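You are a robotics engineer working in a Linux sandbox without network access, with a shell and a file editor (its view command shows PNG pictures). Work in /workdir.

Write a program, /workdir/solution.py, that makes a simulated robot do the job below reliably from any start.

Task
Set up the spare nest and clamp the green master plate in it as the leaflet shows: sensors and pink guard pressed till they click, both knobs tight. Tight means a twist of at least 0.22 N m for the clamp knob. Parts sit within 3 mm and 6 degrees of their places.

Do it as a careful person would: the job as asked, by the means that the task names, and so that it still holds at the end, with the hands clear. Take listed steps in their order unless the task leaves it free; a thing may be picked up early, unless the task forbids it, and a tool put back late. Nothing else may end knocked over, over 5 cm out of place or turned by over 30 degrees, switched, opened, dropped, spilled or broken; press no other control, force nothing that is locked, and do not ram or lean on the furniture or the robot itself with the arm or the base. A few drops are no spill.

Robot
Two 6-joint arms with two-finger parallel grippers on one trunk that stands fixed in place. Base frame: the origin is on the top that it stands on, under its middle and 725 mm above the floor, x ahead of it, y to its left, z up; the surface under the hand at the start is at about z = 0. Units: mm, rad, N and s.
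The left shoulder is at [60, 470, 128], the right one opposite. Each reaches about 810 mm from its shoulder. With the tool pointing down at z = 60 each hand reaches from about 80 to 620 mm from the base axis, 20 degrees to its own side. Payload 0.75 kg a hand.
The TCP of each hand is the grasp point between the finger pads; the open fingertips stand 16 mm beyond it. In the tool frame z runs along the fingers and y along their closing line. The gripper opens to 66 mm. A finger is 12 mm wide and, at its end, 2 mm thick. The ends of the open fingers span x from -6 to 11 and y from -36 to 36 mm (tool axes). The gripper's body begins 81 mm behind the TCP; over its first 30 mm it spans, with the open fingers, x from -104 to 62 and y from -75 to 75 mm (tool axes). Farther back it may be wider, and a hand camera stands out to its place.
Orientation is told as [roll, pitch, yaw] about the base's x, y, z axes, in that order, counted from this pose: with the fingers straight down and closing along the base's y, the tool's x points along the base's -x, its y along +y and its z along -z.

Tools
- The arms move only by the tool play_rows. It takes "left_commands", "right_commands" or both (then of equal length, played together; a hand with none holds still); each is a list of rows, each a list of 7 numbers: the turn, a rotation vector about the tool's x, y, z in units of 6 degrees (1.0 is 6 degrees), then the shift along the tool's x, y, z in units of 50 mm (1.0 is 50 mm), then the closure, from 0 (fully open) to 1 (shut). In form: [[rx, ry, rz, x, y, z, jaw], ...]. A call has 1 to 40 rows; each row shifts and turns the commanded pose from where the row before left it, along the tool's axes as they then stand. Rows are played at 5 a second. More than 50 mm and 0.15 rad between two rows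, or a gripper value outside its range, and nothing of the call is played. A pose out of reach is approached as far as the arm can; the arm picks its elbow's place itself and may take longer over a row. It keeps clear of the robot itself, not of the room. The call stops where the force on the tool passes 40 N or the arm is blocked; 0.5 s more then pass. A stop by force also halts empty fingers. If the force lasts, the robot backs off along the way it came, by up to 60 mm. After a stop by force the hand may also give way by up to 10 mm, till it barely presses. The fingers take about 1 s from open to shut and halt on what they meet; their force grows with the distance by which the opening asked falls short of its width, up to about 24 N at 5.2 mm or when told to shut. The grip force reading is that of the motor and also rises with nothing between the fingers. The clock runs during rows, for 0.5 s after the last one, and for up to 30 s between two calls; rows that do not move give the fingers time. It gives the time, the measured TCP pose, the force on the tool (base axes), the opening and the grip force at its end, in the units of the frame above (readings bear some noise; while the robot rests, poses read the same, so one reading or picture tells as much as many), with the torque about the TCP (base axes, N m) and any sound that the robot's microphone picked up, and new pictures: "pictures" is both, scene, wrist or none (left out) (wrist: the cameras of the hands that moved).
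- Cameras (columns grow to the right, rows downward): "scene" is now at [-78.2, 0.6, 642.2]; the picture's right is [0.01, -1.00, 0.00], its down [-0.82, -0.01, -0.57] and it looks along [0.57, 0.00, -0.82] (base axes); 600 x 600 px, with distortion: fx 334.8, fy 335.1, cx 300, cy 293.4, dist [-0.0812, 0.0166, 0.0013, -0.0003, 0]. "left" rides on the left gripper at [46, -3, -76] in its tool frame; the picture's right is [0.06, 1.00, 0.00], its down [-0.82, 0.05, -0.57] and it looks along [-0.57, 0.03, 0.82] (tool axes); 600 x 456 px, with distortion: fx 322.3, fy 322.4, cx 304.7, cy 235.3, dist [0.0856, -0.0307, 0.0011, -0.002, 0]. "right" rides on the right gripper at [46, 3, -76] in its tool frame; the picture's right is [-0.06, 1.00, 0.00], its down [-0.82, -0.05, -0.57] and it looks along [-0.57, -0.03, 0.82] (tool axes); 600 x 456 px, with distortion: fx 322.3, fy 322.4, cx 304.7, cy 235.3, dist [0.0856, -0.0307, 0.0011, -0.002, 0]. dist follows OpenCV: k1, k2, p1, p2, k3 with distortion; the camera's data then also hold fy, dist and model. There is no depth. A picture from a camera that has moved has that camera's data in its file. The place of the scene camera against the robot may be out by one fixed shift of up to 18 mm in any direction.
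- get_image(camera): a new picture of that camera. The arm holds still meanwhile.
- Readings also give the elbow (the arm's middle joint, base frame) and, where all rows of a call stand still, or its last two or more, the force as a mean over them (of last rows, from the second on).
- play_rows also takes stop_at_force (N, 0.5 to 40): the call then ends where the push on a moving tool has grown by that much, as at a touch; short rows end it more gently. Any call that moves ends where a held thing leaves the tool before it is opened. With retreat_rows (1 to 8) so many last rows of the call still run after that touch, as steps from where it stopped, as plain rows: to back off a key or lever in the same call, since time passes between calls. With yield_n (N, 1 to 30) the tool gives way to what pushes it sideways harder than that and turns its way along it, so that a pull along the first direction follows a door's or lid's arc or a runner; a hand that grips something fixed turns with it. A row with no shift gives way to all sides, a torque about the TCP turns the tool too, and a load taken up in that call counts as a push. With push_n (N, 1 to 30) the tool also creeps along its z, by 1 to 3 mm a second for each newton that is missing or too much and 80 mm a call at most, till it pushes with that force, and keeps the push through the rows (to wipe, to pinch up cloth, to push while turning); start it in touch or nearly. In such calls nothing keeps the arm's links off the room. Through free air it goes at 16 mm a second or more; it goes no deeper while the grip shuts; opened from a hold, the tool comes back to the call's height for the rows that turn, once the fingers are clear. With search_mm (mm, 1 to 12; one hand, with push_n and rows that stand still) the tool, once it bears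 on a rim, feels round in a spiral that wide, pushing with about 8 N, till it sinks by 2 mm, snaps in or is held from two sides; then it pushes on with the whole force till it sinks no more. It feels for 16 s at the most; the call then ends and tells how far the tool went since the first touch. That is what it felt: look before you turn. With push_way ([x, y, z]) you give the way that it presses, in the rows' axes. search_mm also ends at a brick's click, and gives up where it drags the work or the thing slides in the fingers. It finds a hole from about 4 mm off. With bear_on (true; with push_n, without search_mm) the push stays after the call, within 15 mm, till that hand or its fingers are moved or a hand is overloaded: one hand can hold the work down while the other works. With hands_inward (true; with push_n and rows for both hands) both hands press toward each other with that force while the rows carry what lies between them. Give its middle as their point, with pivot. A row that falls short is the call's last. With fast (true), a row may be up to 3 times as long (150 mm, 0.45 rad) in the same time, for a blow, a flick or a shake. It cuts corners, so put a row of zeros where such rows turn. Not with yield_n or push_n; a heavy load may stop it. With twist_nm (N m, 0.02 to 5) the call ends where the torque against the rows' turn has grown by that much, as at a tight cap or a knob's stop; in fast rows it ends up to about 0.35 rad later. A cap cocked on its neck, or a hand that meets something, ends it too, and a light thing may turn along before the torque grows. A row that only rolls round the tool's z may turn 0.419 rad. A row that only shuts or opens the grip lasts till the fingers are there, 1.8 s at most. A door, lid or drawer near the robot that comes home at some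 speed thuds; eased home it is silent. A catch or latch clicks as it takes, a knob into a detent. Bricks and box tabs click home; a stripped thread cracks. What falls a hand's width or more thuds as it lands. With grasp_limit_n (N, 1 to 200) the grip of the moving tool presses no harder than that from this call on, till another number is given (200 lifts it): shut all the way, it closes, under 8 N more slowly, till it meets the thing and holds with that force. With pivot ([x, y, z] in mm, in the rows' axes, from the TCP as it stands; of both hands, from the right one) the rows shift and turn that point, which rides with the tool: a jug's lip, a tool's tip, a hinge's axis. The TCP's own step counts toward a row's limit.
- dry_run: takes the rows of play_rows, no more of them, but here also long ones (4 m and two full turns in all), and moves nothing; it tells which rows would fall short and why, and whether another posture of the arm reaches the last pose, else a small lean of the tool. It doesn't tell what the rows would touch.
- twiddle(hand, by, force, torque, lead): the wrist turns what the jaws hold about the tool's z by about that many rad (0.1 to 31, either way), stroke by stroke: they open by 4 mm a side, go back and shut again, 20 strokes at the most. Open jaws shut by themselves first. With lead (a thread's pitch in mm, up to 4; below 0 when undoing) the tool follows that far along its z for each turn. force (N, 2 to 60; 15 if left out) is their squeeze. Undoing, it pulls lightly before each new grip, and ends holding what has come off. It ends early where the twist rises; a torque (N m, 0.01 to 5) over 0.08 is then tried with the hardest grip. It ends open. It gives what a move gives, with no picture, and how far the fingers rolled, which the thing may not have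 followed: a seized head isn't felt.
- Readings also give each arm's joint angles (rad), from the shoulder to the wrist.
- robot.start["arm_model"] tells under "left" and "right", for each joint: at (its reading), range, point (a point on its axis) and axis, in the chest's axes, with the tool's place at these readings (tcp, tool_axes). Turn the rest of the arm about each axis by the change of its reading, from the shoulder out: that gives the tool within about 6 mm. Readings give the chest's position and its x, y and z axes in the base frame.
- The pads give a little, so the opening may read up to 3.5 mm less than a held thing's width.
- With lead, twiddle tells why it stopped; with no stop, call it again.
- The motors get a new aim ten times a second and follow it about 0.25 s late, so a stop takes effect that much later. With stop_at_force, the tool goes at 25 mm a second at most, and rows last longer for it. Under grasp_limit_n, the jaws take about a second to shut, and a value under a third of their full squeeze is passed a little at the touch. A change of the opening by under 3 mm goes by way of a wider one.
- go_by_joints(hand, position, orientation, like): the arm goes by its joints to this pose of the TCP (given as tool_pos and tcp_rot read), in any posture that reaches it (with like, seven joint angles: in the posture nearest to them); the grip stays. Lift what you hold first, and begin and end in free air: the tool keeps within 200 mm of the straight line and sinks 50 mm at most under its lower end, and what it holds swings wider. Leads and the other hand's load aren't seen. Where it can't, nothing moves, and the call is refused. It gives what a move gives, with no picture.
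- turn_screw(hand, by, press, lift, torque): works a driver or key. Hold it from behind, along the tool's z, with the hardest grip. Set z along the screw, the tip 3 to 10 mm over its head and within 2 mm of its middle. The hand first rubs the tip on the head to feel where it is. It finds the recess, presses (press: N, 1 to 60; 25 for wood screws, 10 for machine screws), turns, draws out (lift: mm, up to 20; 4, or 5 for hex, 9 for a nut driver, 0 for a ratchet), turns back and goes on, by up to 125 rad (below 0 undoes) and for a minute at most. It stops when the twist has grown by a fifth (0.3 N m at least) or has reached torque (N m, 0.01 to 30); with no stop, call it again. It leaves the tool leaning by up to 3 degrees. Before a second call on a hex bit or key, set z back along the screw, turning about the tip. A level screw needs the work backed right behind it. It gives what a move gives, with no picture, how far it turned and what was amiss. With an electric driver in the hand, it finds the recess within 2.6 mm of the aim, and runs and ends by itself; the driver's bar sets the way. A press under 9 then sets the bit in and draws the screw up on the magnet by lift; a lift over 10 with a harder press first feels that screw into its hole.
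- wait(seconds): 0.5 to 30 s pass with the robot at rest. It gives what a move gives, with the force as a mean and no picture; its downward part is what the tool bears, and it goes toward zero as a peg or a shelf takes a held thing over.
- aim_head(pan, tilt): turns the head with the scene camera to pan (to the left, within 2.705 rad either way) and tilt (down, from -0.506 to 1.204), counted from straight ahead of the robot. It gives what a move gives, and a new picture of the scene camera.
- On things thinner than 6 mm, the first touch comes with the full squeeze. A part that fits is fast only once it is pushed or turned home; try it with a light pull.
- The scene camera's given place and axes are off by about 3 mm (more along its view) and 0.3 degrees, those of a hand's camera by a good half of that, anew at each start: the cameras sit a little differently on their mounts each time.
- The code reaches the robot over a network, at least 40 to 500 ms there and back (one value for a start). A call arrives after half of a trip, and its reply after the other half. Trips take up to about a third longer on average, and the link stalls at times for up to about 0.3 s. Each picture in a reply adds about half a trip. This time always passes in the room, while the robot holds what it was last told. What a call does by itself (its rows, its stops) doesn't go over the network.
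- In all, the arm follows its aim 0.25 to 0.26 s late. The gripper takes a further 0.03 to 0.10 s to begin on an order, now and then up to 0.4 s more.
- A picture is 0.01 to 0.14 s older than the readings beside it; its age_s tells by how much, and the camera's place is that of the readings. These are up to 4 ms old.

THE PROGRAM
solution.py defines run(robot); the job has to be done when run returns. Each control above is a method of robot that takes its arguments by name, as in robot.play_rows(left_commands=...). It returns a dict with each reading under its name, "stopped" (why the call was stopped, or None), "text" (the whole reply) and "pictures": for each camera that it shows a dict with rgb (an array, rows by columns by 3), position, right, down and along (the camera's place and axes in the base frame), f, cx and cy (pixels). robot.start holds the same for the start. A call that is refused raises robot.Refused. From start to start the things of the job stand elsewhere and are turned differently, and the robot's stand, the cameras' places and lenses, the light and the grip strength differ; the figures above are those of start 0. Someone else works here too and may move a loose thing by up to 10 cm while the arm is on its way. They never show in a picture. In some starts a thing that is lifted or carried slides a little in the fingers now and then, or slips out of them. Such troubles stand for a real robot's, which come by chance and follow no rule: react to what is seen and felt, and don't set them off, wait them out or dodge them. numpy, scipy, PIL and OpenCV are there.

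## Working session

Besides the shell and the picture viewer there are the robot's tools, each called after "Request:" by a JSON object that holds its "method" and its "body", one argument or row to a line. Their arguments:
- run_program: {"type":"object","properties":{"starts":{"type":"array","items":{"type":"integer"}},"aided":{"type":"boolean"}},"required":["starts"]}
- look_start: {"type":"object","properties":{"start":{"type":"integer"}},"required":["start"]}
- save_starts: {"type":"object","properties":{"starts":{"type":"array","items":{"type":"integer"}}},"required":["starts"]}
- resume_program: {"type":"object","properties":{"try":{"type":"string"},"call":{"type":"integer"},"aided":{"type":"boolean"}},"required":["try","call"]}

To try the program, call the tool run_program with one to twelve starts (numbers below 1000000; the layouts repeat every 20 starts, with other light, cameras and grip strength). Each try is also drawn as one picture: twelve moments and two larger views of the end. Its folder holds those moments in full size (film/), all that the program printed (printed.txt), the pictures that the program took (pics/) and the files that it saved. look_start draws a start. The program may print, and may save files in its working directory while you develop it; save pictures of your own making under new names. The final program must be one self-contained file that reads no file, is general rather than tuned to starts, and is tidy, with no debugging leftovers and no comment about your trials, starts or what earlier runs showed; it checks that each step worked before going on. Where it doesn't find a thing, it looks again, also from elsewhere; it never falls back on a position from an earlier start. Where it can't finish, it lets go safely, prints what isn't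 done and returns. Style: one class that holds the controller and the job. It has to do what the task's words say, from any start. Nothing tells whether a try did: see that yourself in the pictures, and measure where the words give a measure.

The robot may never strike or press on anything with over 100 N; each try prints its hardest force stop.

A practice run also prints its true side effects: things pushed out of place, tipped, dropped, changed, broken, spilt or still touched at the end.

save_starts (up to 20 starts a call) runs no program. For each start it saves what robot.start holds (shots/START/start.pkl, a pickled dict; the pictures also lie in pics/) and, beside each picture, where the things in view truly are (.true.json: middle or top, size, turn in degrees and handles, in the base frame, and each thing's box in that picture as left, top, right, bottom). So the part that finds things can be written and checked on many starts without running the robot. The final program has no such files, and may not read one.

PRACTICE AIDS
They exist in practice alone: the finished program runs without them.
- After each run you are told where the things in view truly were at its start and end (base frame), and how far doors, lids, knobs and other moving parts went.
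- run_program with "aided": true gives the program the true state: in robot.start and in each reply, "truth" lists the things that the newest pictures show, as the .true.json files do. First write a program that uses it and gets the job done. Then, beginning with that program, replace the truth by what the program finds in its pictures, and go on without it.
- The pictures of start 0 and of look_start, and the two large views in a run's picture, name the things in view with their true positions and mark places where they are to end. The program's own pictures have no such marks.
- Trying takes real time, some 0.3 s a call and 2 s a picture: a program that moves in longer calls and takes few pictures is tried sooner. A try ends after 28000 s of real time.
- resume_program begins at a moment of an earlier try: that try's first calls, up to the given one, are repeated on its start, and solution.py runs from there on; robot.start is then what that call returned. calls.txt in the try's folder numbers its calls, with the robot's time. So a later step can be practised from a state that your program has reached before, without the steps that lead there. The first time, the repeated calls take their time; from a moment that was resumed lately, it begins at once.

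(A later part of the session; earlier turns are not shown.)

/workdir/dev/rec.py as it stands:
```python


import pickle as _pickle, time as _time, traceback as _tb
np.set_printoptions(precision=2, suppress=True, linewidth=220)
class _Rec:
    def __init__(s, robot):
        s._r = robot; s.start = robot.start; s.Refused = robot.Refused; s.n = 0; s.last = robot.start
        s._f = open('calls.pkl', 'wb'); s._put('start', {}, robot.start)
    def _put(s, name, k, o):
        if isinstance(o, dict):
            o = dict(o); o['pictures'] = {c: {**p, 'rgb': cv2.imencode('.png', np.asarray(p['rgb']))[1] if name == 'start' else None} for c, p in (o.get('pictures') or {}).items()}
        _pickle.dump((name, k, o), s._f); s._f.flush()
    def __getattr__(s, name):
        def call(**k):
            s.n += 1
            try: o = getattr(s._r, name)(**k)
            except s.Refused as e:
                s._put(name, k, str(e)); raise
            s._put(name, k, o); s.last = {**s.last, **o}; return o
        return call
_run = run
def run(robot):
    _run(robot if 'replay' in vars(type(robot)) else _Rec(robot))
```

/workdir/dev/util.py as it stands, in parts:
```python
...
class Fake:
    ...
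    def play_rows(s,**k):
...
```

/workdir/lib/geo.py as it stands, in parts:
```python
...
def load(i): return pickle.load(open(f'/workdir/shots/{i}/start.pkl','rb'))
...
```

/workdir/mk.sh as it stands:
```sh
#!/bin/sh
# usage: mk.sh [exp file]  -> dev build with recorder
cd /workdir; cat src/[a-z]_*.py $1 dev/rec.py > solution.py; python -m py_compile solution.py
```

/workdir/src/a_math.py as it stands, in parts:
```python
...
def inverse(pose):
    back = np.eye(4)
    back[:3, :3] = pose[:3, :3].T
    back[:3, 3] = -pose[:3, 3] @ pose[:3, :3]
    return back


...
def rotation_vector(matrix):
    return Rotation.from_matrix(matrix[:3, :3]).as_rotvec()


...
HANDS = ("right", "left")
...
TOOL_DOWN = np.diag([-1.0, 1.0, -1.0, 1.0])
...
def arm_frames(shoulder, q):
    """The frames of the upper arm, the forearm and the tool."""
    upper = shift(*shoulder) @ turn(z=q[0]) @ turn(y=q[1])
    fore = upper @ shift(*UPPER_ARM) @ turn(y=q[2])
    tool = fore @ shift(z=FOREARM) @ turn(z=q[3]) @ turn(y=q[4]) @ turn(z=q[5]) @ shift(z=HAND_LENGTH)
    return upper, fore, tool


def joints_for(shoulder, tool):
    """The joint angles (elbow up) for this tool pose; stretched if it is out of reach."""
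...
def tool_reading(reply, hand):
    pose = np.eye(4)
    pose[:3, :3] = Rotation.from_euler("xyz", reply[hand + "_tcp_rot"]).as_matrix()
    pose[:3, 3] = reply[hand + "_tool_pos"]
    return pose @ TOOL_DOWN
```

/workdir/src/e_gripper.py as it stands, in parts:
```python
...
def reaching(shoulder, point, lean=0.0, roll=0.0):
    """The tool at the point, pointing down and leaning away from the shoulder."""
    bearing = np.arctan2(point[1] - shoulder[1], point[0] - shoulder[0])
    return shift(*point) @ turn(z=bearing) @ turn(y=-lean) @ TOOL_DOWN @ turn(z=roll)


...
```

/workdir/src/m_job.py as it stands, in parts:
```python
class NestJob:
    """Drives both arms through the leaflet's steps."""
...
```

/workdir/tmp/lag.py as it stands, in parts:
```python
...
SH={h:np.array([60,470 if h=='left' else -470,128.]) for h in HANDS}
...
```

```bash
cd /workdir && cat > tmp/lag4.py <<'E'
exec(open('tmp/lag.py').read().split("if __name__")[0])
np.set_printoptions(formatter={'float':lambda x:'%5.1f'%x})
for tag,Q,o in pickle.load(open(sorted(glob.glob('runs/*_start0/rec.pkl'))[-1],'rb')):
    out=[]
    for h in HANDS:
        q=joints_for(SH[h],tool_reading(o,h)); qr=np.array(o[h+'_joint angles'])[[0,1,3,4,5,6]]*([1]*6 if h=='right' else [-1,1,1,-1,1,-1])
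        out+=[(Q[h]-q)*1e3]+([(Q[h]-qr)*1e3] if h=='right' else [])
    print('%4s'%tag,*out)
print(Q['right']*10,Q['left']*10)
E
python tmp/lag4.py
```

```text
  go [  4.0  -6.1  -2.7   4.1   1.5  -0.3] [  4.0  -5.5  -3.6   4.0   1.7  -0.0] [  0.7   2.1  -2.2   2.0   7.4   5.6]
zero [  2.9  -7.1  -6.0   4.5   0.6  -2.2] [  4.0  -7.5  -3.6   2.0  -1.3  -0.0] [  0.1   1.3  -4.5   3.1   7.2   5.0]
zero [  2.7  -7.5  -5.6   4.6   0.6  -1.4] [  4.0  -7.5  -3.6   2.0  -1.3  -0.0] [  0.3   0.5  -4.6   2.6   6.2   5.3]
zero [  2.6  -9.3  -2.6   4.0  -2.6  -1.6] [  2.0  -9.5  -3.6   2.0  -1.3  -0.0] [  0.2   1.0  -6.0   2.5   7.1   5.3]
zero [  2.5  -9.6  -2.4   4.0  -2.5  -1.8] [  2.0  -9.5  -3.6   2.0  -1.3  -0.0] [ -0.2   1.5  -6.8   2.2   6.4   4.9]
zero [  2.4  -9.3  -3.3   4.0  -1.9  -1.8] [  2.0  -9.5  -2.6   2.0  -1.3  -0.0] [ -0.3   1.7  -7.8   2.2   7.2   4.8]
zero [  2.2  -9.6  -3.1   4.0  -1.8  -2.0] [  2.0  -9.5  -2.6   2.0  -1.3  -0.0] [ -0.1   0.0  -6.5   1.5   4.7   5.1]
zero [  2.0  -9.6  -3.4   3.9  -1.4  -2.2] [  2.0  -9.5  -2.6   2.0  -1.3  -0.0] [ -0.2   0.3  -7.3   1.4   5.1   5.0]
  q6 [  2.1  -9.3  -4.0   4.0  -1.2  -0.1] [  2.0 -10.5  -2.6   2.0  -3.3   2.0] [ -0.6  -1.1  -7.9   1.7   1.2  -1.3]
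  q6 [  2.0  -9.5  -4.1   3.7  -1.9   1.8] [  2.0 -10.5  -2.6   2.0  -1.3   2.0] [ -0.7  -1.7  -8.2   1.6   2.0   0.7]
  q6 [  1.7  -9.5  -4.8   3.6  -1.2   3.5] [  2.0 -10.5  -3.6   2.0  -1.3   4.0] [ -0.5  -4.7  -5.9   1.1   0.7   2.9]
  q6 [  1.6  -9.1  -6.0   3.6  -0.3   5.5] [  2.0 -10.5  -3.6   2.0  -1.3   6.0] [ -0.6  -5.0  -5.5   1.1   0.6   4.9]
  q6 [  1.6 -11.4  -3.5   3.1  -2.4   7.4] [  2.0 -10.5  -3.6   2.0  -1.3   8.0] [ -0.2  -5.0  -5.4   0.9   0.6   5.3]
  q6 [  1.9 -10.7  -5.2   2.1  -1.1   2.7] [  2.0 -10.5  -3.6   2.0  -1.3   5.0] [  0.1  -4.9  -5.9   0.9   1.0   7.6]
  q6 [  1.9 -10.7  -5.8   2.1  -0.5   4.7] [  2.0 -10.5  -3.6   2.0  -1.3   7.0] [  0.4  -6.2  -4.7   0.4  -0.8  10.0]
  q6 [  1.8 -10.4  -6.7   2.1   0.1   6.6] [  2.0 -10.5  -3.6   2.0  -3.3   7.0] [  0.4  -6.3  -4.9   0.4  -0.5  12.0]
  q6 [  1.6 -11.2  -5.6   2.8  -1.4   8.6] [  2.0 -10.5  -3.6   2.0  -3.3   9.0] [  0.3  -6.1  -5.4   0.8  -0.2   9.9]
  q6 [  1.6 -10.8  -6.4   2.5  -0.9   8.6] [  2.0 -12.5  -3.6   2.0  -5.3  11.0] [ -1.1  -6.3  -5.6   2.4  -0.2   2.3]
  q6 [  0.7 -11.7  -5.6   4.8  -2.4   2.0] [  1.0 -12.5  -3.6   4.0  -3.3   3.0] [ -1.7  -6.4  -5.4   2.3  -0.2   3.8]
  q6 [  1.1 -11.7  -6.0   3.5   0.5   4.3] [  1.0 -12.5  -5.6   4.0  -0.3   3.0] [ -1.1  -7.2  -4.5  -0.4  -1.5   4.8]
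  q6 [  0.2 -11.9  -6.6   5.3   0.8   5.7] [  1.0 -12.5  -5.6   4.0  -0.3   5.0] [ -0.5  -7.2  -4.9  -0.3  -1.2   7.4]
  q6 [  0.3 -12.8  -5.5   2.2  -0.5   3.4] [  1.0 -12.5  -5.6   2.0  -0.3   4.0] [ -0.5  -7.2  -4.9  -0.3  -1.2   9.4]
  q5 [  0.3 -12.1  -7.2   0.1   3.1   2.3] [  1.0 -12.5  -5.6  -1.0   1.7   2.0] [ -0.3  -6.6  -5.6  -0.3   1.9   7.7]
  q5 [  1.0 -12.6  -6.9  -1.3   0.5   1.7] [  1.0 -12.5  -5.6  -1.0  -1.3   2.0] [ -0.4  -6.3  -6.3  -0.3   4.4   7.6]
  q5 [  0.8 -12.9  -6.3  -1.4   2.2   1.6] [  1.0 -12.5  -5.6  -1.0   0.7   2.0] [ -0.4  -6.4  -6.6  -0.3   6.7   7.6]
  q5 [  0.9 -12.2  -8.1  -1.4   5.4   1.7] [  1.0 -12.5  -5.6  -1.0   2.7   2.0] [  0.8  -7.5  -5.7  -0.7   6.9   8.8]
  q5 [  0.3 -11.1 -13.4  -0.0   9.1   1.5] [  1.0 -12.5  -9.6  -1.0   6.7   2.0] [  1.0  -7.2  -6.4  -1.0   9.5   7.1]
  q5 [  0.6 -12.2 -11.9  -0.6   8.8   1.6] [  1.0 -12.5  -9.6  -1.0   6.7   2.0] [  0.5  -8.6  -5.1  -0.2   2.0   3.4]
  q5 [  0.7 -12.5 -11.9  -0.8  10.0   1.7] [  1.0 -12.5 -10.6  -1.0   8.7   2.0] [  0.5  -8.3  -5.5  -0.1   4.1   3.5]
  q5 [  0.3 -13.9  -9.8  -1.0   4.1   1.2] [  1.0 -12.5  -9.6  -1.0   3.7   2.0] [  1.0  -9.0  -4.9  -0.6   4.2   4.0]
  q5 [  0.3 -13.9  -9.8  -1.0   6.1   1.2] [  1.0 -12.5 -10.6  -1.0   5.7   2.0] [  1.8  -8.2  -6.2  -1.8   7.2   3.0]
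  q5 [  0.4 -13.6 -10.7  -0.9   8.7   1.4] [  1.0 -12.5 -10.6  -1.0   7.7   2.0] [  1.8  -8.9  -6.3  -2.4   7.9   3.1]
  q5 [  0.9 -13.1 -10.7   0.2   2.6   2.9] [  1.0 -14.5  -9.6  -1.0   1.7   2.0] [  0.8  -8.5  -7.5  -0.6  10.3   1.9]
  q5 [  0.9 -13.1 -10.7   0.2   4.6   2.9] [  1.0 -14.5  -9.6  -1.0   3.7   2.0] [  0.4  -8.0  -9.3  -0.6  10.3   1.5]
  q5 [  0.9 -13.1 -15.0  -1.2   7.1   0.9] [  1.0 -12.5 -14.6  -1.0   5.7   2.0] [  0.2  -8.0  -9.4  -1.2  10.7   1.4]
  q5 [  0.9 -13.1 -15.2  -1.2   9.4   0.9] [  1.0 -12.5 -14.6  -1.0   7.7   2.0] [  1.3  -8.1  -9.2  -2.3   4.5   2.6]
  q3 [  0.4 -12.7 -16.4   0.3  10.6   0.7] [  1.0 -12.5 -15.6  -1.0   8.7   2.0] [  0.4  -8.6  -6.5  -1.1   1.8   1.5]
  q3 [  0.9 -14.3 -11.7  -0.2   0.3   1.1] [  1.0 -14.5 -12.6  -1.0   0.7   2.0] [  0.5  -8.4  -5.1  -1.1   2.3   1.6]
  q3 [  0.9 -14.3 -10.0  -0.2   0.6   1.1] [  1.0 -12.5 -11.6  -1.0   0.7   2.0] [  0.3  -8.2  -4.1  -1.1   3.0   1.5]
  q3 [  0.9 -14.3  -8.0  -0.2   0.6   1.1] [  1.0 -12.5  -8.6  -1.0   0.7   2.0] [  0.6  -8.9  -2.8  -1.6   2.5   1.9]
  q3 [  0.6 -14.5  -5.6   0.3   2.4   0.9] [  1.0 -12.5  -7.6  -1.0   3.7   2.0] [  1.6  -8.5  -7.1  -2.7   4.5   3.4]
  q3 [  0.8 -15.4  -2.2  -0.4  -4.2   0.9] [  1.0 -14.5  -4.6  -1.0  -3.3   2.0] [  0.6  -7.9  -6.4  -1.2   3.7   2.3]
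  q3 [  0.9 -15.1  -0.4  -0.4  -4.3   1.0] [  1.0 -14.5  -2.6  -1.0  -3.3   2.0] [  0.5  -7.4  -4.7  -1.2   3.6   2.1]
  q3 [  0.9 -15.1   1.3  -0.4  -4.0   1.1] [  1.0 -14.5  -0.6  -1.0  -3.3   2.0] [  1.2  -9.3  -5.9  -2.8   2.8   3.3]
  q3 [  0.4 -13.4  -1.2  -0.9   1.0   0.7] [  1.0 -14.5   0.4  -1.0  -1.3   2.0] [  0.6  -8.6  -6.3  -1.0   4.0   2.6]
  q3 [  0.5 -14.9   2.3  -0.4  -1.1   0.8] [  1.0 -14.5   0.4  -1.0   0.7   2.0] [  0.2  -8.7  -4.8  -0.1   4.4   2.1]
  q3 [  0.4 -13.9   1.9  -0.5   0.3   0.8] [  1.0 -14.5   2.4  -1.0   0.7   2.0] [  0.2  -8.7  -3.3  -0.4   3.9   2.2]
  q3 [  1.1 -13.1  -2.7  -1.1   3.1   1.8] [  1.0 -14.5  -0.6  -1.0   0.7   2.0] [  0.6  -8.3  -3.9  -0.9   4.1   2.8]
  q3 [  1.1 -12.5  -2.5  -1.1   4.3   1.8] [  1.0 -14.5   1.4  -1.0   0.7   2.0] [ -0.4  -9.1  -4.7  -0.1   4.4   1.9]
  q3 [  1.3 -13.2  -5.8  -1.1   3.0   2.4] [  1.0 -14.5  -3.6  -1.0   1.7   2.0] [  0.4  -8.6  -7.2  -1.5   4.6   1.1]
  q2 [  0.8 -11.5  -6.0   0.7   3.0   2.1] [  1.0 -12.5  -5.6  -1.0   1.7   2.0] [  0.7  -7.2  -7.7  -2.0   3.8   1.6]
  q2 [  1.1 -11.4  -2.9  -0.3  -2.1   2.2] [  1.0 -10.5  -3.6  -1.0  -1.3   2.0] [  0.5  -4.8  -8.2  -2.0   3.9   1.4]
  q2 [  1.2  -9.7  -2.3  -0.3  -2.4   2.3] [  1.0  -8.5  -3.6  -1.0  -1.3   2.0] [  1.1  -3.0  -8.3  -1.5   4.0   3.9]
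  q2 [  1.2  -7.8  -2.5  -0.3  -2.1   2.3] [  1.0  -6.5  -3.6  -1.0  -1.3   2.0] [  1.9  -1.7  -9.1  -2.4   3.6   2.9]
  q2 [  0.5  -4.1  -7.8   0.1   3.5   1.9] [  1.0  -4.5  -7.6  -1.0   1.7   2.0] [  1.9   0.2  -9.3  -2.4   4.0   2.9]
  q2 [  0.7  -3.1  -7.9  -0.5   3.7   0.2] [  1.0  -4.5  -5.6  -1.0   1.7   2.0] [  0.4  -1.6  -9.2  -1.4   4.3   2.6]
  q2 [  1.0  -0.6 -15.8  -0.4  11.1   0.9] [  1.0  -2.5 -12.6  -1.0   8.7   2.0] [  0.4   0.4  -9.2  -1.4   4.3   2.6]
  q2 [  0.7  -8.6  -8.4  -0.0  -1.1  -1.1] [  1.0  -8.5  -7.6  -1.0  -3.3  -0.0] [  0.4   2.3  -9.5  -1.4   4.6   2.6]
  q2 [  0.8  -7.8  -7.0  -0.7   0.0  -1.2] [  1.0  -6.5  -7.6  -1.0   0.7  -0.0] [  0.7   3.3  -9.0  -2.1   3.3   2.0]
  q2 [  0.8  -5.9  -7.5  -0.7   0.6  -1.1] [  1.0  -6.5  -7.6  -1.0   0.7  -0.0] [  1.2   2.5 -11.0  -0.8   4.6   3.5]
rest [  1.2  -6.5  -8.4   1.9   4.0  -0.5] [  1.0  -6.5  -7.6   1.0   2.7  -0.0] [  2.8   1.6 -10.8  -0.2   5.5   6.5]
rest [  0.2  -6.4  -9.3   3.3   6.9  -1.5] [  1.0  -8.5  -7.6   3.0   4.7  -1.0] [  3.0   1.3 -11.4   1.4   8.6   6.8]
rest [  1.7  -9.5  -5.4   2.5  -0.5  -0.3] [  1.0  -8.5  -5.6   3.0  -0.3   1.0] [  2.4   1.0 -11.0   3.7   8.3  -0.6]
rest [  1.7  -8.8  -6.4   4.1   1.9  -0.3] [  2.0  -8.5  -5.6   3.0   1.7   1.0] [  3.0  -1.1 -11.5  -0.9   4.3  -0.8]
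rest [  1.3 -10.0  -6.0   5.6   4.8  -0.6] [  2.0 -10.5  -5.6   5.0   3.7   1.0] [  5.0  -2.6  -9.8   0.5   4.2   1.3]
rest [ -0.1  -9.5  -8.7   6.5   8.3  -2.0] [ -1.0 -10.5  -7.6   7.0   6.7  -0.0] [  4.7  -2.3 -10.5   2.4   6.7   3.0]
rest [  1.2  -8.7  -9.5  -0.8  10.1   0.0] [  1.0 -10.5  -7.6  -1.0   7.7  -0.0] [  2.0  -2.5 -11.1   3.5   8.7   2.5]
rest [  1.3  -9.7 -11.5   0.6  11.0   0.4] [  1.0 -10.5 -10.6   1.0   9.7   2.0] [  2.8  -2.0 -12.6   5.2  11.7   3.5]
[  7.3   6.8   9.6   0.8  17.2   3.0] [ -2.9   1.5  17.7   0.8  14.5   3.0]
```

```bash
cd /workdir && cat > tmp/lag5.py <<'E'
exec(open('tmp/lag.py').read().split("if __name__")[0])
np.set_printoptions(formatter={'float':lambda x:'%7.1f'%x})
for tag,Q,o in pickle.load(open(sorted(glob.glob('runs/*_start0/rec.pkl'))[-1],'rb'))[6:52]:
    out=[]
    for h in HANDS:
        T=arm_frames(SH[h],Q[h])[2]; e=Rotation.from_matrix((T@TOOL_DOWN)[:3,:3]).as_euler('xyz')
        out+=[np.r_[T[:3,3],e*1e3] if h=='right' else e*1e3,np.r_[o[h+'_tool_pos'],np.array(o[h+'_tcp_rot'])*1e3][0 if h=='right' else 3:]]
    print('%4s'%tag,*out)
E
python tmp/lag5.py
```

```text
zero [  435.5  -130.9   122.3    24.9   141.0   455.1] [  436.0  -133.0   116.6    17.0   154.0   450.0] [   22.2   140.8  -583.2] [   21.0   142.0  -578.0]
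zero [  435.5  -130.9   122.3    24.9   141.0   455.1] [  435.9  -132.9   116.5    17.0   154.0   450.0] [   22.2   140.8  -583.2] [   21.0   142.0  -578.0]
  q6 [  435.5  -130.9   122.3    24.6   141.0   453.1] [  435.9  -133.0   116.5    17.0   154.0   450.0] [   21.9   140.8  -585.2] [   18.0   148.0  -586.0]
  q6 [  435.5  -130.9   122.3    24.3   141.1   451.1] [  435.7  -133.0   116.4    17.0   155.0   450.0] [   21.6   140.8  -587.2] [   18.0   148.0  -586.0]
  q6 [  435.5  -130.9   122.3    24.1   141.1   449.1] [  435.6  -132.9   116.2    17.0   155.0   450.0] [   21.3   140.9  -589.2] [   18.0   150.0  -586.0]
  q6 [  435.5  -130.9   122.3    23.8   141.2   447.0] [  435.5  -132.9   116.0    17.0   155.0   450.0] [   21.1   140.9  -591.3] [   18.0   150.0  -586.0]
  q6 [  435.5  -130.9   122.3    23.5   141.2   445.0] [  435.5  -132.8   115.6    17.0   157.0   450.0] [   20.8   141.0  -593.3] [   18.0   150.0  -588.0]
  q6 [  435.5  -130.9   122.3    23.2   141.3   443.0] [  435.4  -132.8   115.5    17.0   157.0   443.0] [   20.5   141.0  -595.3] [   18.0   150.0  -588.0]
  q6 [  435.5  -130.9   122.3    22.9   141.3   441.0] [  435.4  -132.8   115.3    17.0   157.0   443.0] [   20.2   141.0  -597.3] [   18.0   152.0  -588.0]
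  q6 [  435.5  -130.9   122.3    22.6   141.4   439.0] [  435.3  -132.8   115.2    17.0   157.0   443.0] [   19.9   141.1  -599.3] [   18.0   152.0  -588.0]
  q6 [  435.5  -130.9   122.3    22.3   141.4   436.9] [  435.3  -132.9   115.1    16.0   158.0   443.0] [   19.6   141.1  -601.4] [   17.0   152.0  -592.0]
  q6 [  435.5  -130.9   122.3    22.1   141.4   434.9] [  435.2  -132.9   115.1    16.0   158.0   441.0] [   19.4   141.2  -603.4] [   14.0   152.0  -600.0]
  q6 [  435.5  -130.9   122.3    21.8   141.5   432.9] [  435.1  -133.0   114.9    12.0   159.0   433.0] [   19.1   141.2  -605.4] [   14.0   152.0  -600.0]
  q6 [  435.5  -130.9   122.3    21.5   141.5   430.9] [  435.4  -132.6   114.7    14.0   157.0   433.0] [   18.8   141.2  -607.4] [   16.0   154.0  -602.0]
  q6 [  435.5  -130.9   122.3    21.2   141.6   428.9] [  435.3  -132.6   114.4    12.0   157.0   433.0] [   18.5   141.3  -609.4] [   16.0   154.0  -602.0]
  q6 [  435.5  -130.9   122.3    20.9   141.6   426.8] [  434.9  -132.2   114.3    14.0   159.0   429.0] [   18.2   141.3  -611.5] [   16.0   154.0  -602.0]
  q5 [  435.2  -131.1   122.3    20.4   143.5   426.9] [  434.6  -131.9   114.2    16.0   159.0   428.0] [   17.7   143.2  -611.4] [   16.0   153.0  -604.0]
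  q5 [  434.9  -131.4   122.4    19.8   145.4   426.9] [  434.0  -132.5   114.2    16.0   164.0   427.0] [   17.1   145.2  -611.4] [   16.0   153.0  -604.0]
  q5 [  434.6  -131.6   122.5    19.2   147.4   427.0] [  434.0  -132.4   114.2    16.0   164.0   427.0] [   16.5   147.1  -611.4] [   16.0   153.0  -604.0]
  q5 [  434.4  -131.9   122.5    18.7   149.3   427.0] [  433.9  -132.5   114.0    16.0   164.0   427.0] [   16.0   149.0  -611.3] [   16.0   155.0  -604.0]
  q5 [  434.1  -132.2   122.6    18.1   151.2   427.0] [  433.3  -133.0   113.1    14.0   166.0   427.0] [   15.4   150.9  -611.3] [   16.0   155.0  -606.0]
  q5 [  433.8  -132.4   122.6    17.5   153.1   427.1] [  433.2  -133.1   113.0    14.0   168.0   427.0] [   14.8   152.8  -611.3] [   12.0   164.0  -609.0]
  q5 [  433.5  -132.7   122.7    17.0   155.0   427.1] [  433.1  -133.2   112.9    14.0   169.0   427.0] [   14.3   154.7  -611.2] [   12.0   164.0  -609.0]
  q5 [  433.2  -132.9   122.7    16.4   157.0   427.1] [  432.1  -133.8   113.0    12.0   176.0   427.0] [   13.7   156.7  -611.2] [   12.0   166.0  -609.0]
  q5 [  432.9  -133.2   122.8    15.9   158.9   427.2] [  432.1  -133.8   113.0    12.0   176.0   427.0] [   13.2   158.6  -611.2] [   13.0   166.0  -611.0]
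  q5 [  432.6  -133.5   122.8    15.3   160.8   427.2] [  432.1  -133.9   112.9    12.0   176.0   427.0] [   12.6   160.5  -611.2] [   13.0   168.0  -611.0]
  q5 [  432.3  -133.7   122.9    14.7   162.7   427.2] [  431.2  -135.3   113.4     9.0   183.0   428.0] [   12.0   162.4  -611.1] [   11.0   168.0  -611.0]
  q5 [  432.0  -134.0   123.0    14.2   164.6   427.3] [  431.2  -135.3   113.4     9.0   183.0   428.0] [   11.5   164.3  -611.1] [   10.0   171.0  -611.0]
  q5 [  431.7  -134.2   123.0    13.6   166.5   427.3] [  430.4  -135.6   112.3     9.0   187.0   426.0] [   10.9   166.2  -611.1] [   10.0   173.0  -611.0]
  q5 [  431.4  -134.5   123.1    13.0   168.5   427.3] [  430.4  -135.6   112.2     9.0   187.0   426.0] [   10.3   168.2  -611.1] [    9.0   181.0  -611.0]
  q3 [  431.1  -134.8   122.6    12.5   170.4   427.2] [  430.1  -135.9   111.5     7.0   188.0   426.0] [    9.7   170.1  -611.2] [    7.0   183.0  -611.0]
  q3 [  430.8  -135.0   122.0    11.9   172.3   427.1] [  429.1  -137.0   111.8     5.0   197.0   426.0] [    9.1   172.0  -611.3] [    7.0   183.0  -611.0]
  q3 [  430.4  -135.3   121.5    11.3   174.2   427.0] [  429.1  -137.0   111.7     5.0   197.0   426.0] [    8.5   173.9  -611.4] [    7.0   183.0  -611.0]
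  q3 [  430.1  -135.6   121.0    10.8   176.1   426.9] [  429.1  -137.0   111.7     5.0   197.0   426.0] [    7.9   175.8  -611.5] [    7.0   185.0  -611.0]
  q3 [  429.8  -135.8   120.4    10.2   178.1   426.8] [  429.4  -136.7   111.6     5.0   195.0   426.0] [    7.3   177.7  -611.6] [    7.0   189.0  -611.0]
  q3 [  429.5  -136.1   119.9     9.6   180.0   426.7] [  428.6  -137.3   111.8     4.0   201.0   426.0] [    6.7   179.6  -611.7] [    5.0   190.0  -611.0]
  q3 [  429.2  -136.4   119.4     9.1   181.9   426.6] [  428.6  -137.4   111.9     4.0   201.0   426.0] [    6.1   181.5  -611.8] [    5.0   190.0  -611.0]
  q3 [  428.9  -136.7   118.8     8.5   183.8   426.5] [  428.6  -137.4   111.8     4.0   201.0   426.0] [    5.5   183.4  -611.9] [    5.0   196.0  -611.0]
  q3 [  428.6  -136.9   118.3     7.9   185.7   426.4] [  428.4  -137.1   111.3     5.0   199.0   426.0] [    4.9   185.4  -612.0] [    3.0   196.0  -611.0]
  q3 [  428.2  -137.2   117.8     7.3   187.7   426.3] [  428.4  -137.3   111.0     4.0   201.0   426.0] [    4.3   187.3  -612.1] [    2.0   196.0  -611.0]
  q3 [  427.9  -137.5   117.2     6.8   189.6   426.2] [  428.2  -137.4   110.8     4.0   201.0   426.0] [    3.7   189.2  -612.2] [    2.0   197.0  -611.0]
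  q3 [  427.6  -137.8   116.7     6.2   191.5   426.1] [  427.7  -138.1   109.4     4.0   204.0   426.0] [    3.1   191.1  -612.4] [    2.0   199.0  -611.0]
  q3 [  427.3  -138.0   116.2     5.6   193.4   426.0] [  427.6  -138.2   109.2     4.0   204.0   426.0] [    2.5   193.0  -612.5] [    0.0   202.0  -611.0]
  q3 [  427.0  -138.3   115.7     5.1   195.3   425.9] [  426.6  -139.2   107.5     2.0   211.0   426.0] [    1.9   194.9  -612.6] [    0.0   206.0  -613.0]
  q2 [  426.9  -138.3   114.7     4.5   197.3   425.8] [  426.6  -139.3   107.3     0.0   211.0   426.0] [    1.3   196.8  -612.7] [    0.0   208.0  -613.0]
  q2 [  426.9  -138.3   113.7     3.9   199.2   425.6] [  426.3  -139.5   107.4     0.0   215.0   426.0] [    0.7   198.7  -612.8] [    0.0   208.0  -613.0]
```

```bash
cd /workdir && cat > exp/e7.py <<'E'
def run(robot):
    j = NestJob(robot); rec = []
    Q = {'right': joints_for(j.arms['right'].shoulder, reaching(j.arms['right'].shoulder, [480, -150, 120], .05, .2)),
         'left': joints_for(j.arms['left'].shoulder, reaching(j.arms['left'].shoulder, [420, 330, 170], .05, .2))}
    def step(dq, tag):
        h = 'right'
        Q[h] = q = Q[h]+np.array(dq)/1000; T = arm_frames(j.arms[h].shoulder, q)[2]; s = 1 if h == 'right' else -1
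        o = robot.go_by_joints(hand=h, position=T[:3, 3].tolist(), orientation=Rotation.from_matrix((T@TOOL_DOWN)[:3, :3]).as_euler('xyz').tolist(),
                           like=[s*q[0], q[1], 0., q[2], s*q[3], q[4], s*q[5]])
        rec.append((tag, dict(Q), o))
    step([-60]*6, 'go'); step([60]*6, 'go')
    for _ in range(3): step([0]*6, 'zero')
    for _ in range(8): step([0, 0, 0, 0, 0, 2], 'q6')
    for _ in range(8): step([0, 0, 0, 0, 2, 0], 'q5')
    for _ in range(8): step([0, 0, 2, 0, 0, 0], 'q3')
    for _ in range(6): step([0, 3, 0, 0, 0, 0], 'q2')
    for _ in range(8): step([-2, -8, -4, -2, -2, -2], 'back')
    for _ in range(4): step([30]*6, '+'); step([-30, -80, -40, -30, -30, -30], '-'); step([0, 50, 10, 0, 0, 0], 'up')
    import pickle; pickle.dump(rec, open('rec.pkl', 'wb'))
    print(rec[-1][2]['text'][:200], [r[2]['time_s'] for r in rec[-5:]])
E
./mk.sh exp/e7.py; sed -i "s/for h in HANDS:/for h in HANDS[:1]:/; s/print('%4s'%tag,\*out)/print('%4s'%tag,*out,np.array(o['right_tool_pos']))/" tmp/lag4.py
```

```text
(no output)
```

Request:
{"method": "run_program", "body": {
  "starts": [0]
}}

```text
start 0: the program ran to its end; ended at 56 s after 55 calls; force stops 0; side effects: none; picture: runs/011_start0/film.png
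truly, at the start (base frame, mm): nest pin middle [276.0, -388.0, 29.0], turned 64.0 degrees; nest pin middle [235.0, -103.0, 29.0], turned 138.0 degrees; nest pin middle [329.0, -303.0, 29.0], turned 164.0 degrees; guide post middle [533.0, -311.0, 41.0], turned -90.0 degrees; guide post middle [533.0, -369.0, 41.0], turned -90.0 degrees; long rest block middle [322.0, -223.0, 25.0], turned 94.0 degrees; medium rest block middle [286.0, -473.0, 25.0], turned 49.0 degrees; short rest block middle [619.0, -430.0, 25.0], turned -171.0 degrees; clamp pillar middle [183.0, -129.0, 22.0], turned 99.0 degrees; clamp finger middle [92.0, -129.0, 5.0], turned -132.0 degrees; brass collar middle [505.0, -500.0, 5.0], turned -103.0 degrees; clamp pillar middle [191.0, 154.0, 22.0], turned 174.0 degrees; clamp finger middle [119.0, -275.0, 5.0], turned 72.0 degrees; brass collar middle [667.0, -221.0, 5.0], turned 161.0 degrees; green master plate middle [366.0, 380.0, 48.0], turned -90.0 degrees; orange sensor middle [326.0, -403.0, 23.0], turned -132.0 degrees
truly, at the end (base frame, mm): nest pin middle [276.0, -388.0, 29.0], turned 64.0 degrees; nest pin middle [235.0, -103.0, 29.0], turned 138.0 degrees; nest pin middle [329.0, -303.0, 29.0], turned 164.0 degrees; guide post middle [533.0, -311.0, 41.0], turned -90.0 degrees; guide post middle [533.0, -369.0, 41.0], turned -90.0 degrees; long rest block middle [322.0, -223.0, 25.0], turned 94.0 degrees; medium rest block middle [286.0, -473.0, 25.0], turned 49.0 degrees; short rest block middle [619.0, -430.0, 25.0], turned -171.0 degrees; clamp pillar middle [183.0, -129.0, 22.0], turned 99.0 degrees; clamp finger middle [92.0, -129.0, 5.0], turned -132.0 degrees; brass collar middle [505.0, -500.0, 5.0], turned -103.0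 degrees; clamp pillar middle [191.0, 154.0, 22.0], turned 174.0 degrees; clamp finger middle [119.0, -275.0, 5.0], turned 72.0 degrees; brass collar middle [667.0, -221.0, 5.0], turned 161.0 degrees; green master plate middle [366.0, 380.0, 48.0], turned -90.0 degrees; orange sensor middle [326.0, -403.0, 23.0], turned -132.0 degrees
time_s: 55.6
left_tool_pos: [396.5, 470.7, 204.4]
left_tcp_rot: [0.002, 0.007, 0.0]
left_contact_force: [0.2, -0.1, 0.1]
left_torque: [0.02, 0.03, -0.02]
left_grip_width: 66.1
left_grasp_force: 0.0
le [51.4, 52.4, 53.4, 54.6, 55.6]
```

```bash
cd /workdir && python tmp/lag4.py
```

```text
  go [ -3.4  -0.5 -21.7  -0.7  -1.1  -8.1] [ -2.0  -1.0 -21.4  -1.0  -2.0  -7.0] [519.5 -173.5 166.3]
  go [  1.4  -1.0  -4.3   7.7   8.9   1.7] [  2.0  -2.0  -2.4   7.0   9.0   3.0] [482.1 -151.3 118.2]
zero [  0.6  -1.1  -7.1   6.2   9.0   1.1] [ -0.0  -4.0  -4.4   7.0   5.0   3.0] [481.2 -151.1 117.3]
zero [  0.6  -2.3  -6.4   5.7   7.5   3.1] [ -0.0  -4.0  -4.4   7.0   5.0   3.0] [481.0 -151.1 116.9]
zero [  0.6  -3.1  -5.9   5.3   5.9   3.2] [ -0.0  -4.0  -4.4   7.0   5.0   3.0] [480.8 -151.2 116.6]
  q6 [  0.7  -2.6  -7.7   5.3   7.2   5.2] [ -0.0  -4.0  -4.4   7.0   5.0   5.0] [480.7 -151.3 116.3]
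  q6 [ -0.3  -4.5  -5.5   4.3   5.0  -0.6] [ -0.0  -4.0  -6.4   3.0   5.0   2.0] [480.3 -150.7 116.0]
  q6 [ -0.4  -5.1  -5.4   4.1   4.6   1.4] [ -0.0  -4.0  -6.4   3.0   5.0   4.0] [480.2 -150.7 115.7]
  q6 [  0.1  -3.8  -8.4   4.0   6.2   3.9] [ -0.0  -5.0  -6.4   3.0   4.0   6.0] [480.1 -151.1 115.5]
  q6 [  0.3  -4.9  -7.0   3.6   4.0   6.1] [ -0.0  -5.0  -6.4   3.0   4.0   8.0] [480.0 -151.2 115.3]
  q6 [  0.2  -4.6  -8.1   3.6   4.9   8.0] [ -0.0  -5.0  -6.4   3.0   4.0  10.0] [479.9 -151.2 115.1]
  q6 [ -0.0  -6.4  -6.1   3.5   2.6   2.8] [ -0.0  -5.0  -8.4   3.0   4.0   5.0] [479.8 -151.1 114.8]
  q6 [ -0.1  -6.1  -7.5   3.5   3.8   4.6] [ -0.0  -5.0  -8.4   3.0   4.0   7.0] [479.7 -151.1 114.5]
  q5 [ -0.1  -6.3  -8.5   3.5   7.0   4.6] [ -0.0  -5.0  -9.4   3.0   6.0   7.0] [479.7 -151.1 114.1]
  q5 [  0.4  -6.0  -9.8  -0.1   2.6   2.6] [ -0.0  -7.0  -8.4   0.0   1.0   3.0] [478.2 -151.7 113.8]
  q5 [  0.4  -6.1 -10.0  -0.1   4.9   2.6] [ -0.0  -7.0  -8.4   0.0   3.0   3.0] [478.2 -151.7 113.7]
  q5 [  0.4  -6.1 -10.3  -0.1   7.2   2.6] [ -0.0  -7.0  -8.4   0.0   5.0   3.0] [478.2 -151.7 113.6]
  q5 [  0.4  -6.2 -10.6  -0.1   9.5   2.6] [ -0.0  -7.0  -8.4   0.0   7.0   3.0] [478.2 -151.7 113.5]
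  q5 [  0.7  -8.2  -8.0  -0.7   8.0   1.9] [ -0.0  -7.0  -9.4   0.0   9.0   3.0] [478.1 -151.8 113.2]
  q5 [  0.4  -9.2  -6.4  -0.5  -3.9   2.6] [ -0.0 -11.0  -4.4   0.0  -7.0   3.0] [476.1 -153.2 113.1]
  q5 [  0.7 -10.6  -3.9  -1.0  -5.0   2.9] [ -0.0 -11.0  -4.4   0.0  -7.0   3.0] [476.1 -153.3 113.1]
  q3 [  0.7 -10.6  -1.9  -1.0  -5.0   2.9] [ -0.0 -11.0  -2.4   0.0  -5.0   3.0] [476.1 -153.3 113.1]
  q3 [  0.6 -10.4  -1.3  -1.0  -3.8   2.8] [ -0.0 -11.0  -0.4   0.0  -5.0   3.0] [476.0 -153.3 112.8]
  q3 [  0.5  -9.8  -1.7  -0.5  -0.0   2.7] [ -0.0 -11.0  -0.4   0.0  -1.0   3.0] [476.2 -153.2 112.4]
  q3 [ -0.1  -9.8  -8.1   1.0   5.9   1.8] [ -0.0 -11.0  -7.4   0.0   4.0   3.0] [475.6 -153.6 109.9]
  q3 [ -0.0 -10.1  -7.1   0.6   5.4   1.0] [ -0.0 -11.0  -5.4   0.0   4.0   3.0] [475.3 -153.8 109.4]
  q3 [  0.1 -10.8  -3.9   0.2   2.9   1.1] [ -0.0 -11.0  -4.4   0.0   4.0   3.0] [475.1 -153.9 109.4]
  q3 [  0.1 -10.3  -4.4  -0.0   3.9   2.2] [ -0.0 -11.0  -4.4   0.0   4.0   3.0] [474.8 -154.1 108.9]
  q3 [ -0.0 -10.2  -4.3  -0.0   5.7   2.0] [ -0.0 -11.0  -2.4   0.0   4.0   3.0] [474.7 -154.1 108.4]
  q2 [ -0.1  -8.9  -7.6   0.6   4.5   0.8] [ -0.0  -8.0  -9.4   0.0   6.0   3.0] [473.9 -154.8 106.5]
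  q2 [  0.0  -5.8  -8.6   0.6   5.3   1.0] [ -0.0  -5.0  -9.4   0.0   6.0   3.0] [473.9 -154.9 106.3]
  q2 [  0.3  -5.5  -7.9   3.9   3.5   0.9] [ -0.0  -5.0  -9.4   3.0   4.0   1.0] [474.2 -155.7 105.1]
  q2 [  0.4  -5.2  -9.9   0.5   1.8   1.4] [ -0.0  -6.0  -7.4   0.0   0.0   1.0] [473.1 -155.7 103.1]
  q2 [  0.2  -2.5  -9.9   0.5   2.2   1.2] [ -0.0  -3.0  -9.4   0.0   0.0   1.0] [473.1 -155.6 102.9]
  q2 [  0.2  -0.0 -10.8   0.9   5.5   0.2] [ -0.0   0.0  -9.4   0.0   4.0   1.0] [473.5 -155.4 102.4]
back [ -1.5  -9.2 -13.7   0.4   1.2  -0.7] [ -2.0  -9.0 -13.4   0.0   0.0  -1.0] [473.6 -155.9 102.1]
back [ -3.2 -18.9  -7.4  -0.5  -4.5  -2.5] [ -2.0 -17.0  -8.4  -1.0  -5.0  -1.0] [475.1 -155.2 104.3]
back [ -0.7 -25.9 -12.0  -2.4  -1.7  -0.0] [ -1.0 -25.0 -12.4  -3.0  -2.0   1.0] [477.2 -156.6 104.6]
back [ -2.9 -34.9  -9.1  -1.4  -5.3  -2.6] [ -3.0 -33.0  -9.4  -1.0  -4.0  -1.0] [478.5 -156.2 106.2]
back [ -3.4 -42.2 -12.6  -0.5   0.2  -3.5] [ -3.0 -41.0 -13.4  -1.0   1.0  -2.0] [480.6 -156.3 106.7]
back [ -1.4 -48.2 -11.5  -4.0  -0.4   0.8] [ -2.0 -49.0  -9.4  -3.0  -5.0  -0.0] [482.9 -156.9 109.3]
back [ -3.8 -49.6 -10.2   2.2  -4.8  -2.6] [ -4.0 -49.0  -9.4   2.0  -5.0  -2.0] [484.4 -157.5 114.4]
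back [ -1.9 -47.3 -12.8  -0.5  -0.9  -0.5] [ -2.0 -48.0 -11.4   0.0  -2.0  -1.0] [486.8 -158.1 120.3]
   + [  4.2 -15.3  -4.2   0.1   8.9   4.6] [  4.0 -14.0  -4.4   2.0   9.0   5.0] [468.7 -148.8 114.7]
   - [ -0.2 -45.2 -15.1  -8.1  -6.2   2.0] [ -0.0 -46.0 -14.4  -7.0  -7.0   3.0] [486.6 -157.5 150.2]
  up [  0.4  -3.2  -1.2  -2.1  -2.2   2.9] [ -0.0  -4.0   0.6  -2.0  -3.0   3.0] [488.9 -157.7 147.3]
   + [  2.6  -5.9   3.1   4.6   2.4   2.6] [  4.0  -6.0   2.6   5.0   2.0   3.0] [469.1 -148.6 121.8]
   - [ -2.0 -46.4 -14.2  -4.4  -4.6  -1.2] [ -2.0 -47.0 -13.4  -6.0  -7.0   1.0] [486.9 -157.0 149.9]
  up [ -0.5  -4.8  -3.1  -0.0  -0.2  -0.4] [ -0.0  -6.0  -1.4   0.0  -3.0   1.0] [488.9 -157.6 145.9]
   + [  4.3  -4.0   0.9   2.1   5.4   5.5] [  4.0  -4.0   0.6   2.0   4.0   7.0] [469.4 -148.8 122.1]
   - [ -0.1 -46.9 -12.9  -7.0  -5.9   3.0] [ -0.0 -46.0 -14.4  -7.0  -5.0   3.0] [487.2 -157.4 150.0]
  up [  1.0   0.9  -6.5  -3.4   3.2   3.6] [ -0.0   1.0  -4.4  -2.0   2.0   5.0] [488.9 -157.8 147.9]
   + [  1.9  -6.3   5.6   7.0   1.9   3.6] [  2.0  -6.0   4.6   7.0   2.0   5.0] [469.5 -148.4 122.3]
   - [ -2.8 -48.5  -9.4  -4.3 -11.4   0.0] [ -2.0 -49.0  -8.4  -6.0 -14.0   1.0] [486.4 -156.9 150.2]
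  up [ -1.4  -1.1  -4.4  -1.1   2.7   1.0] [ -2.0  -1.0  -4.4  -2.0   2.0   3.0] [488.7 -156.9 147.5]
[  6.3   5.6  10.3  -0.2  14.5   2.0] [ -3.7   0.7  16.8  -0.0  13.4   2.0]
```

```bash
cd /workdir && cat > exp/e8.py <<'E'
def run(robot):
    j = NestJob(robot); rec = []
    Q = {'right': joints_for(j.arms['right'].shoulder, reaching(j.arms['right'].shoulder, [500, -130, 130], .15, .2)),
         'left': joints_for(j.arms['left'].shoulder, reaching(j.arms['left'].shoulder, [420, 330, 170], .05, .2))}
    T = {}
    for h in HANDS:
        T[h] = arm_frames(j.arms[h].shoulder, Q[h])[2]; s = 1 if h == 'right' else -1; q = Q[h]
        robot.go_by_joints(hand=h, position=T[h][:3, 3].tolist(), orientation=Rotation.from_matrix((T[h]@TOOL_DOWN)[:3, :3]).as_euler('xyz').tolist(),
                           like=[s*q[0], q[1], 0., q[2], s*q[3], q[4], s*q[5]])
    def step(dq, tag, n=2):
        k = {}
        for h in HANDS:
            rows = []
            for i in range(n):
                Q[h] = Q[h]+np.array(dq)/1000*([.4,.3,.2,.07,.03,0][i] if n==6 else i==0); N = arm_frames(j.arms[h].shoulder, Q[h]+[0,0,0,0,0,.035*(i%2==0)])[2]; D = inverse(T[h])@N; T[h] = N
                rows.append([*map(float, rotation_vector(D)/np.radians(6)), *map(float, D[:3, 3]/50), 0.])
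            k[h+'_commands'] = rows
        o = robot.play_rows(**k); rec.append((tag, dict(Q), o))
    step([60]*6, 'go', 6)
    for _ in range(2): step([0]*6, 'zero')
    for _ in range(8): step([2, 0, 0, 2, 2, 0], 'q5')
    for _ in range(8): step([0, 0, 2, 0, 0, 0], 'q3')
    for _ in range(10): step([-2, 0, 0, -2, -2, 0], 'q5')
    for _ in range(5): step([30]*6, '+', 6); step([-30, -80, -40, -30, -30, -30], '-', 6); step([0, 50, 10, 0, 0, 0], 'up', 6)
    import pickle; pickle.dump(rec, open('rec.pkl', 'wb'))
E
./mk.sh exp/e8.py; sed -i "s/for h in HANDS\[:1\]:/for h in HANDS:/" tmp/lag4.py
```

```text
(no output)
```

Request:
{"method": "run_program", "body": {
  "starts": [0]
}}

```text
start 0: the program ran to its end; ended at 69 s after 46 calls; force stops 0; side effects: none; picture: runs/012_start0/film.png
truly, at the start (base frame, mm): nest pin middle [276.0, -388.0, 29.0], turned 64.0 degrees; nest pin middle [235.0, -103.0, 29.0], turned 138.0 degrees; nest pin middle [329.0, -303.0, 29.0], turned 164.0 degrees; guide post middle [533.0, -311.0, 41.0], turned -90.0 degrees; guide post middle [533.0, -369.0, 41.0], turned -90.0 degrees; long rest block middle [322.0, -223.0, 25.0], turned 94.0 degrees; medium rest block middle [286.0, -473.0, 25.0], turned 49.0 degrees; short rest block middle [619.0, -430.0, 25.0], turned -171.0 degrees; clamp pillar middle [183.0, -129.0, 22.0], turned 99.0 degrees; clamp finger middle [92.0, -129.0, 5.0], turned -132.0 degrees; brass collar middle [505.0, -500.0, 5.0], turned -103.0 degrees; clamp pillar middle [191.0, 154.0, 22.0], turned 174.0 degrees; clamp finger middle [119.0, -275.0, 5.0], turned 72.0 degrees; brass collar middle [667.0, -221.0, 5.0], turned 161.0 degrees; green master plate middle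 [366.0, 380.0, 48.0], turned -90.0 degrees; orange sensor middle [326.0, -403.0, 23.0], turned -132.0 degrees
truly, at the end (base frame, mm): nest pin middle [276.0, -388.0, 29.0], turned 64.0 degrees; nest pin middle [235.0, -103.0, 29.0], turned 138.0 degrees; nest pin middle [329.0, -303.0, 29.0], turned 164.0 degrees; guide post middle [533.0, -311.0, 41.0], turned -90.0 degrees; guide post middle [533.0, -369.0, 41.0], turned -90.0 degrees; long rest block middle [322.0, -223.0, 25.0], turned 94.0 degrees; medium rest block middle [286.0, -473.0, 25.0], turned 49.0 degrees; short rest block middle [619.0, -430.0, 25.0], turned -171.0 degrees; clamp pillar middle [183.0, -129.0, 22.0], turned 99.0 degrees; clamp finger middle [92.0, -129.0, 5.0], turned -132.0 degrees; brass collar middle [505.0, -500.0, 5.0], turned -103.0 degrees; clamp pillar middle [191.0, 154.0, 22.0], turned 174.0 degrees; clamp finger middle [119.0, -275.0, 5.0], turned 72.0 degrees; brass collar middle [667.0, -221.0, 5.0], turned 161.0 degrees; green master plate middle [366.0, 380.0, 48.0], turned -90.0 degrees; orange sensor middle [326.0, -403.0, 23.0], turned -132.0 degrees
```

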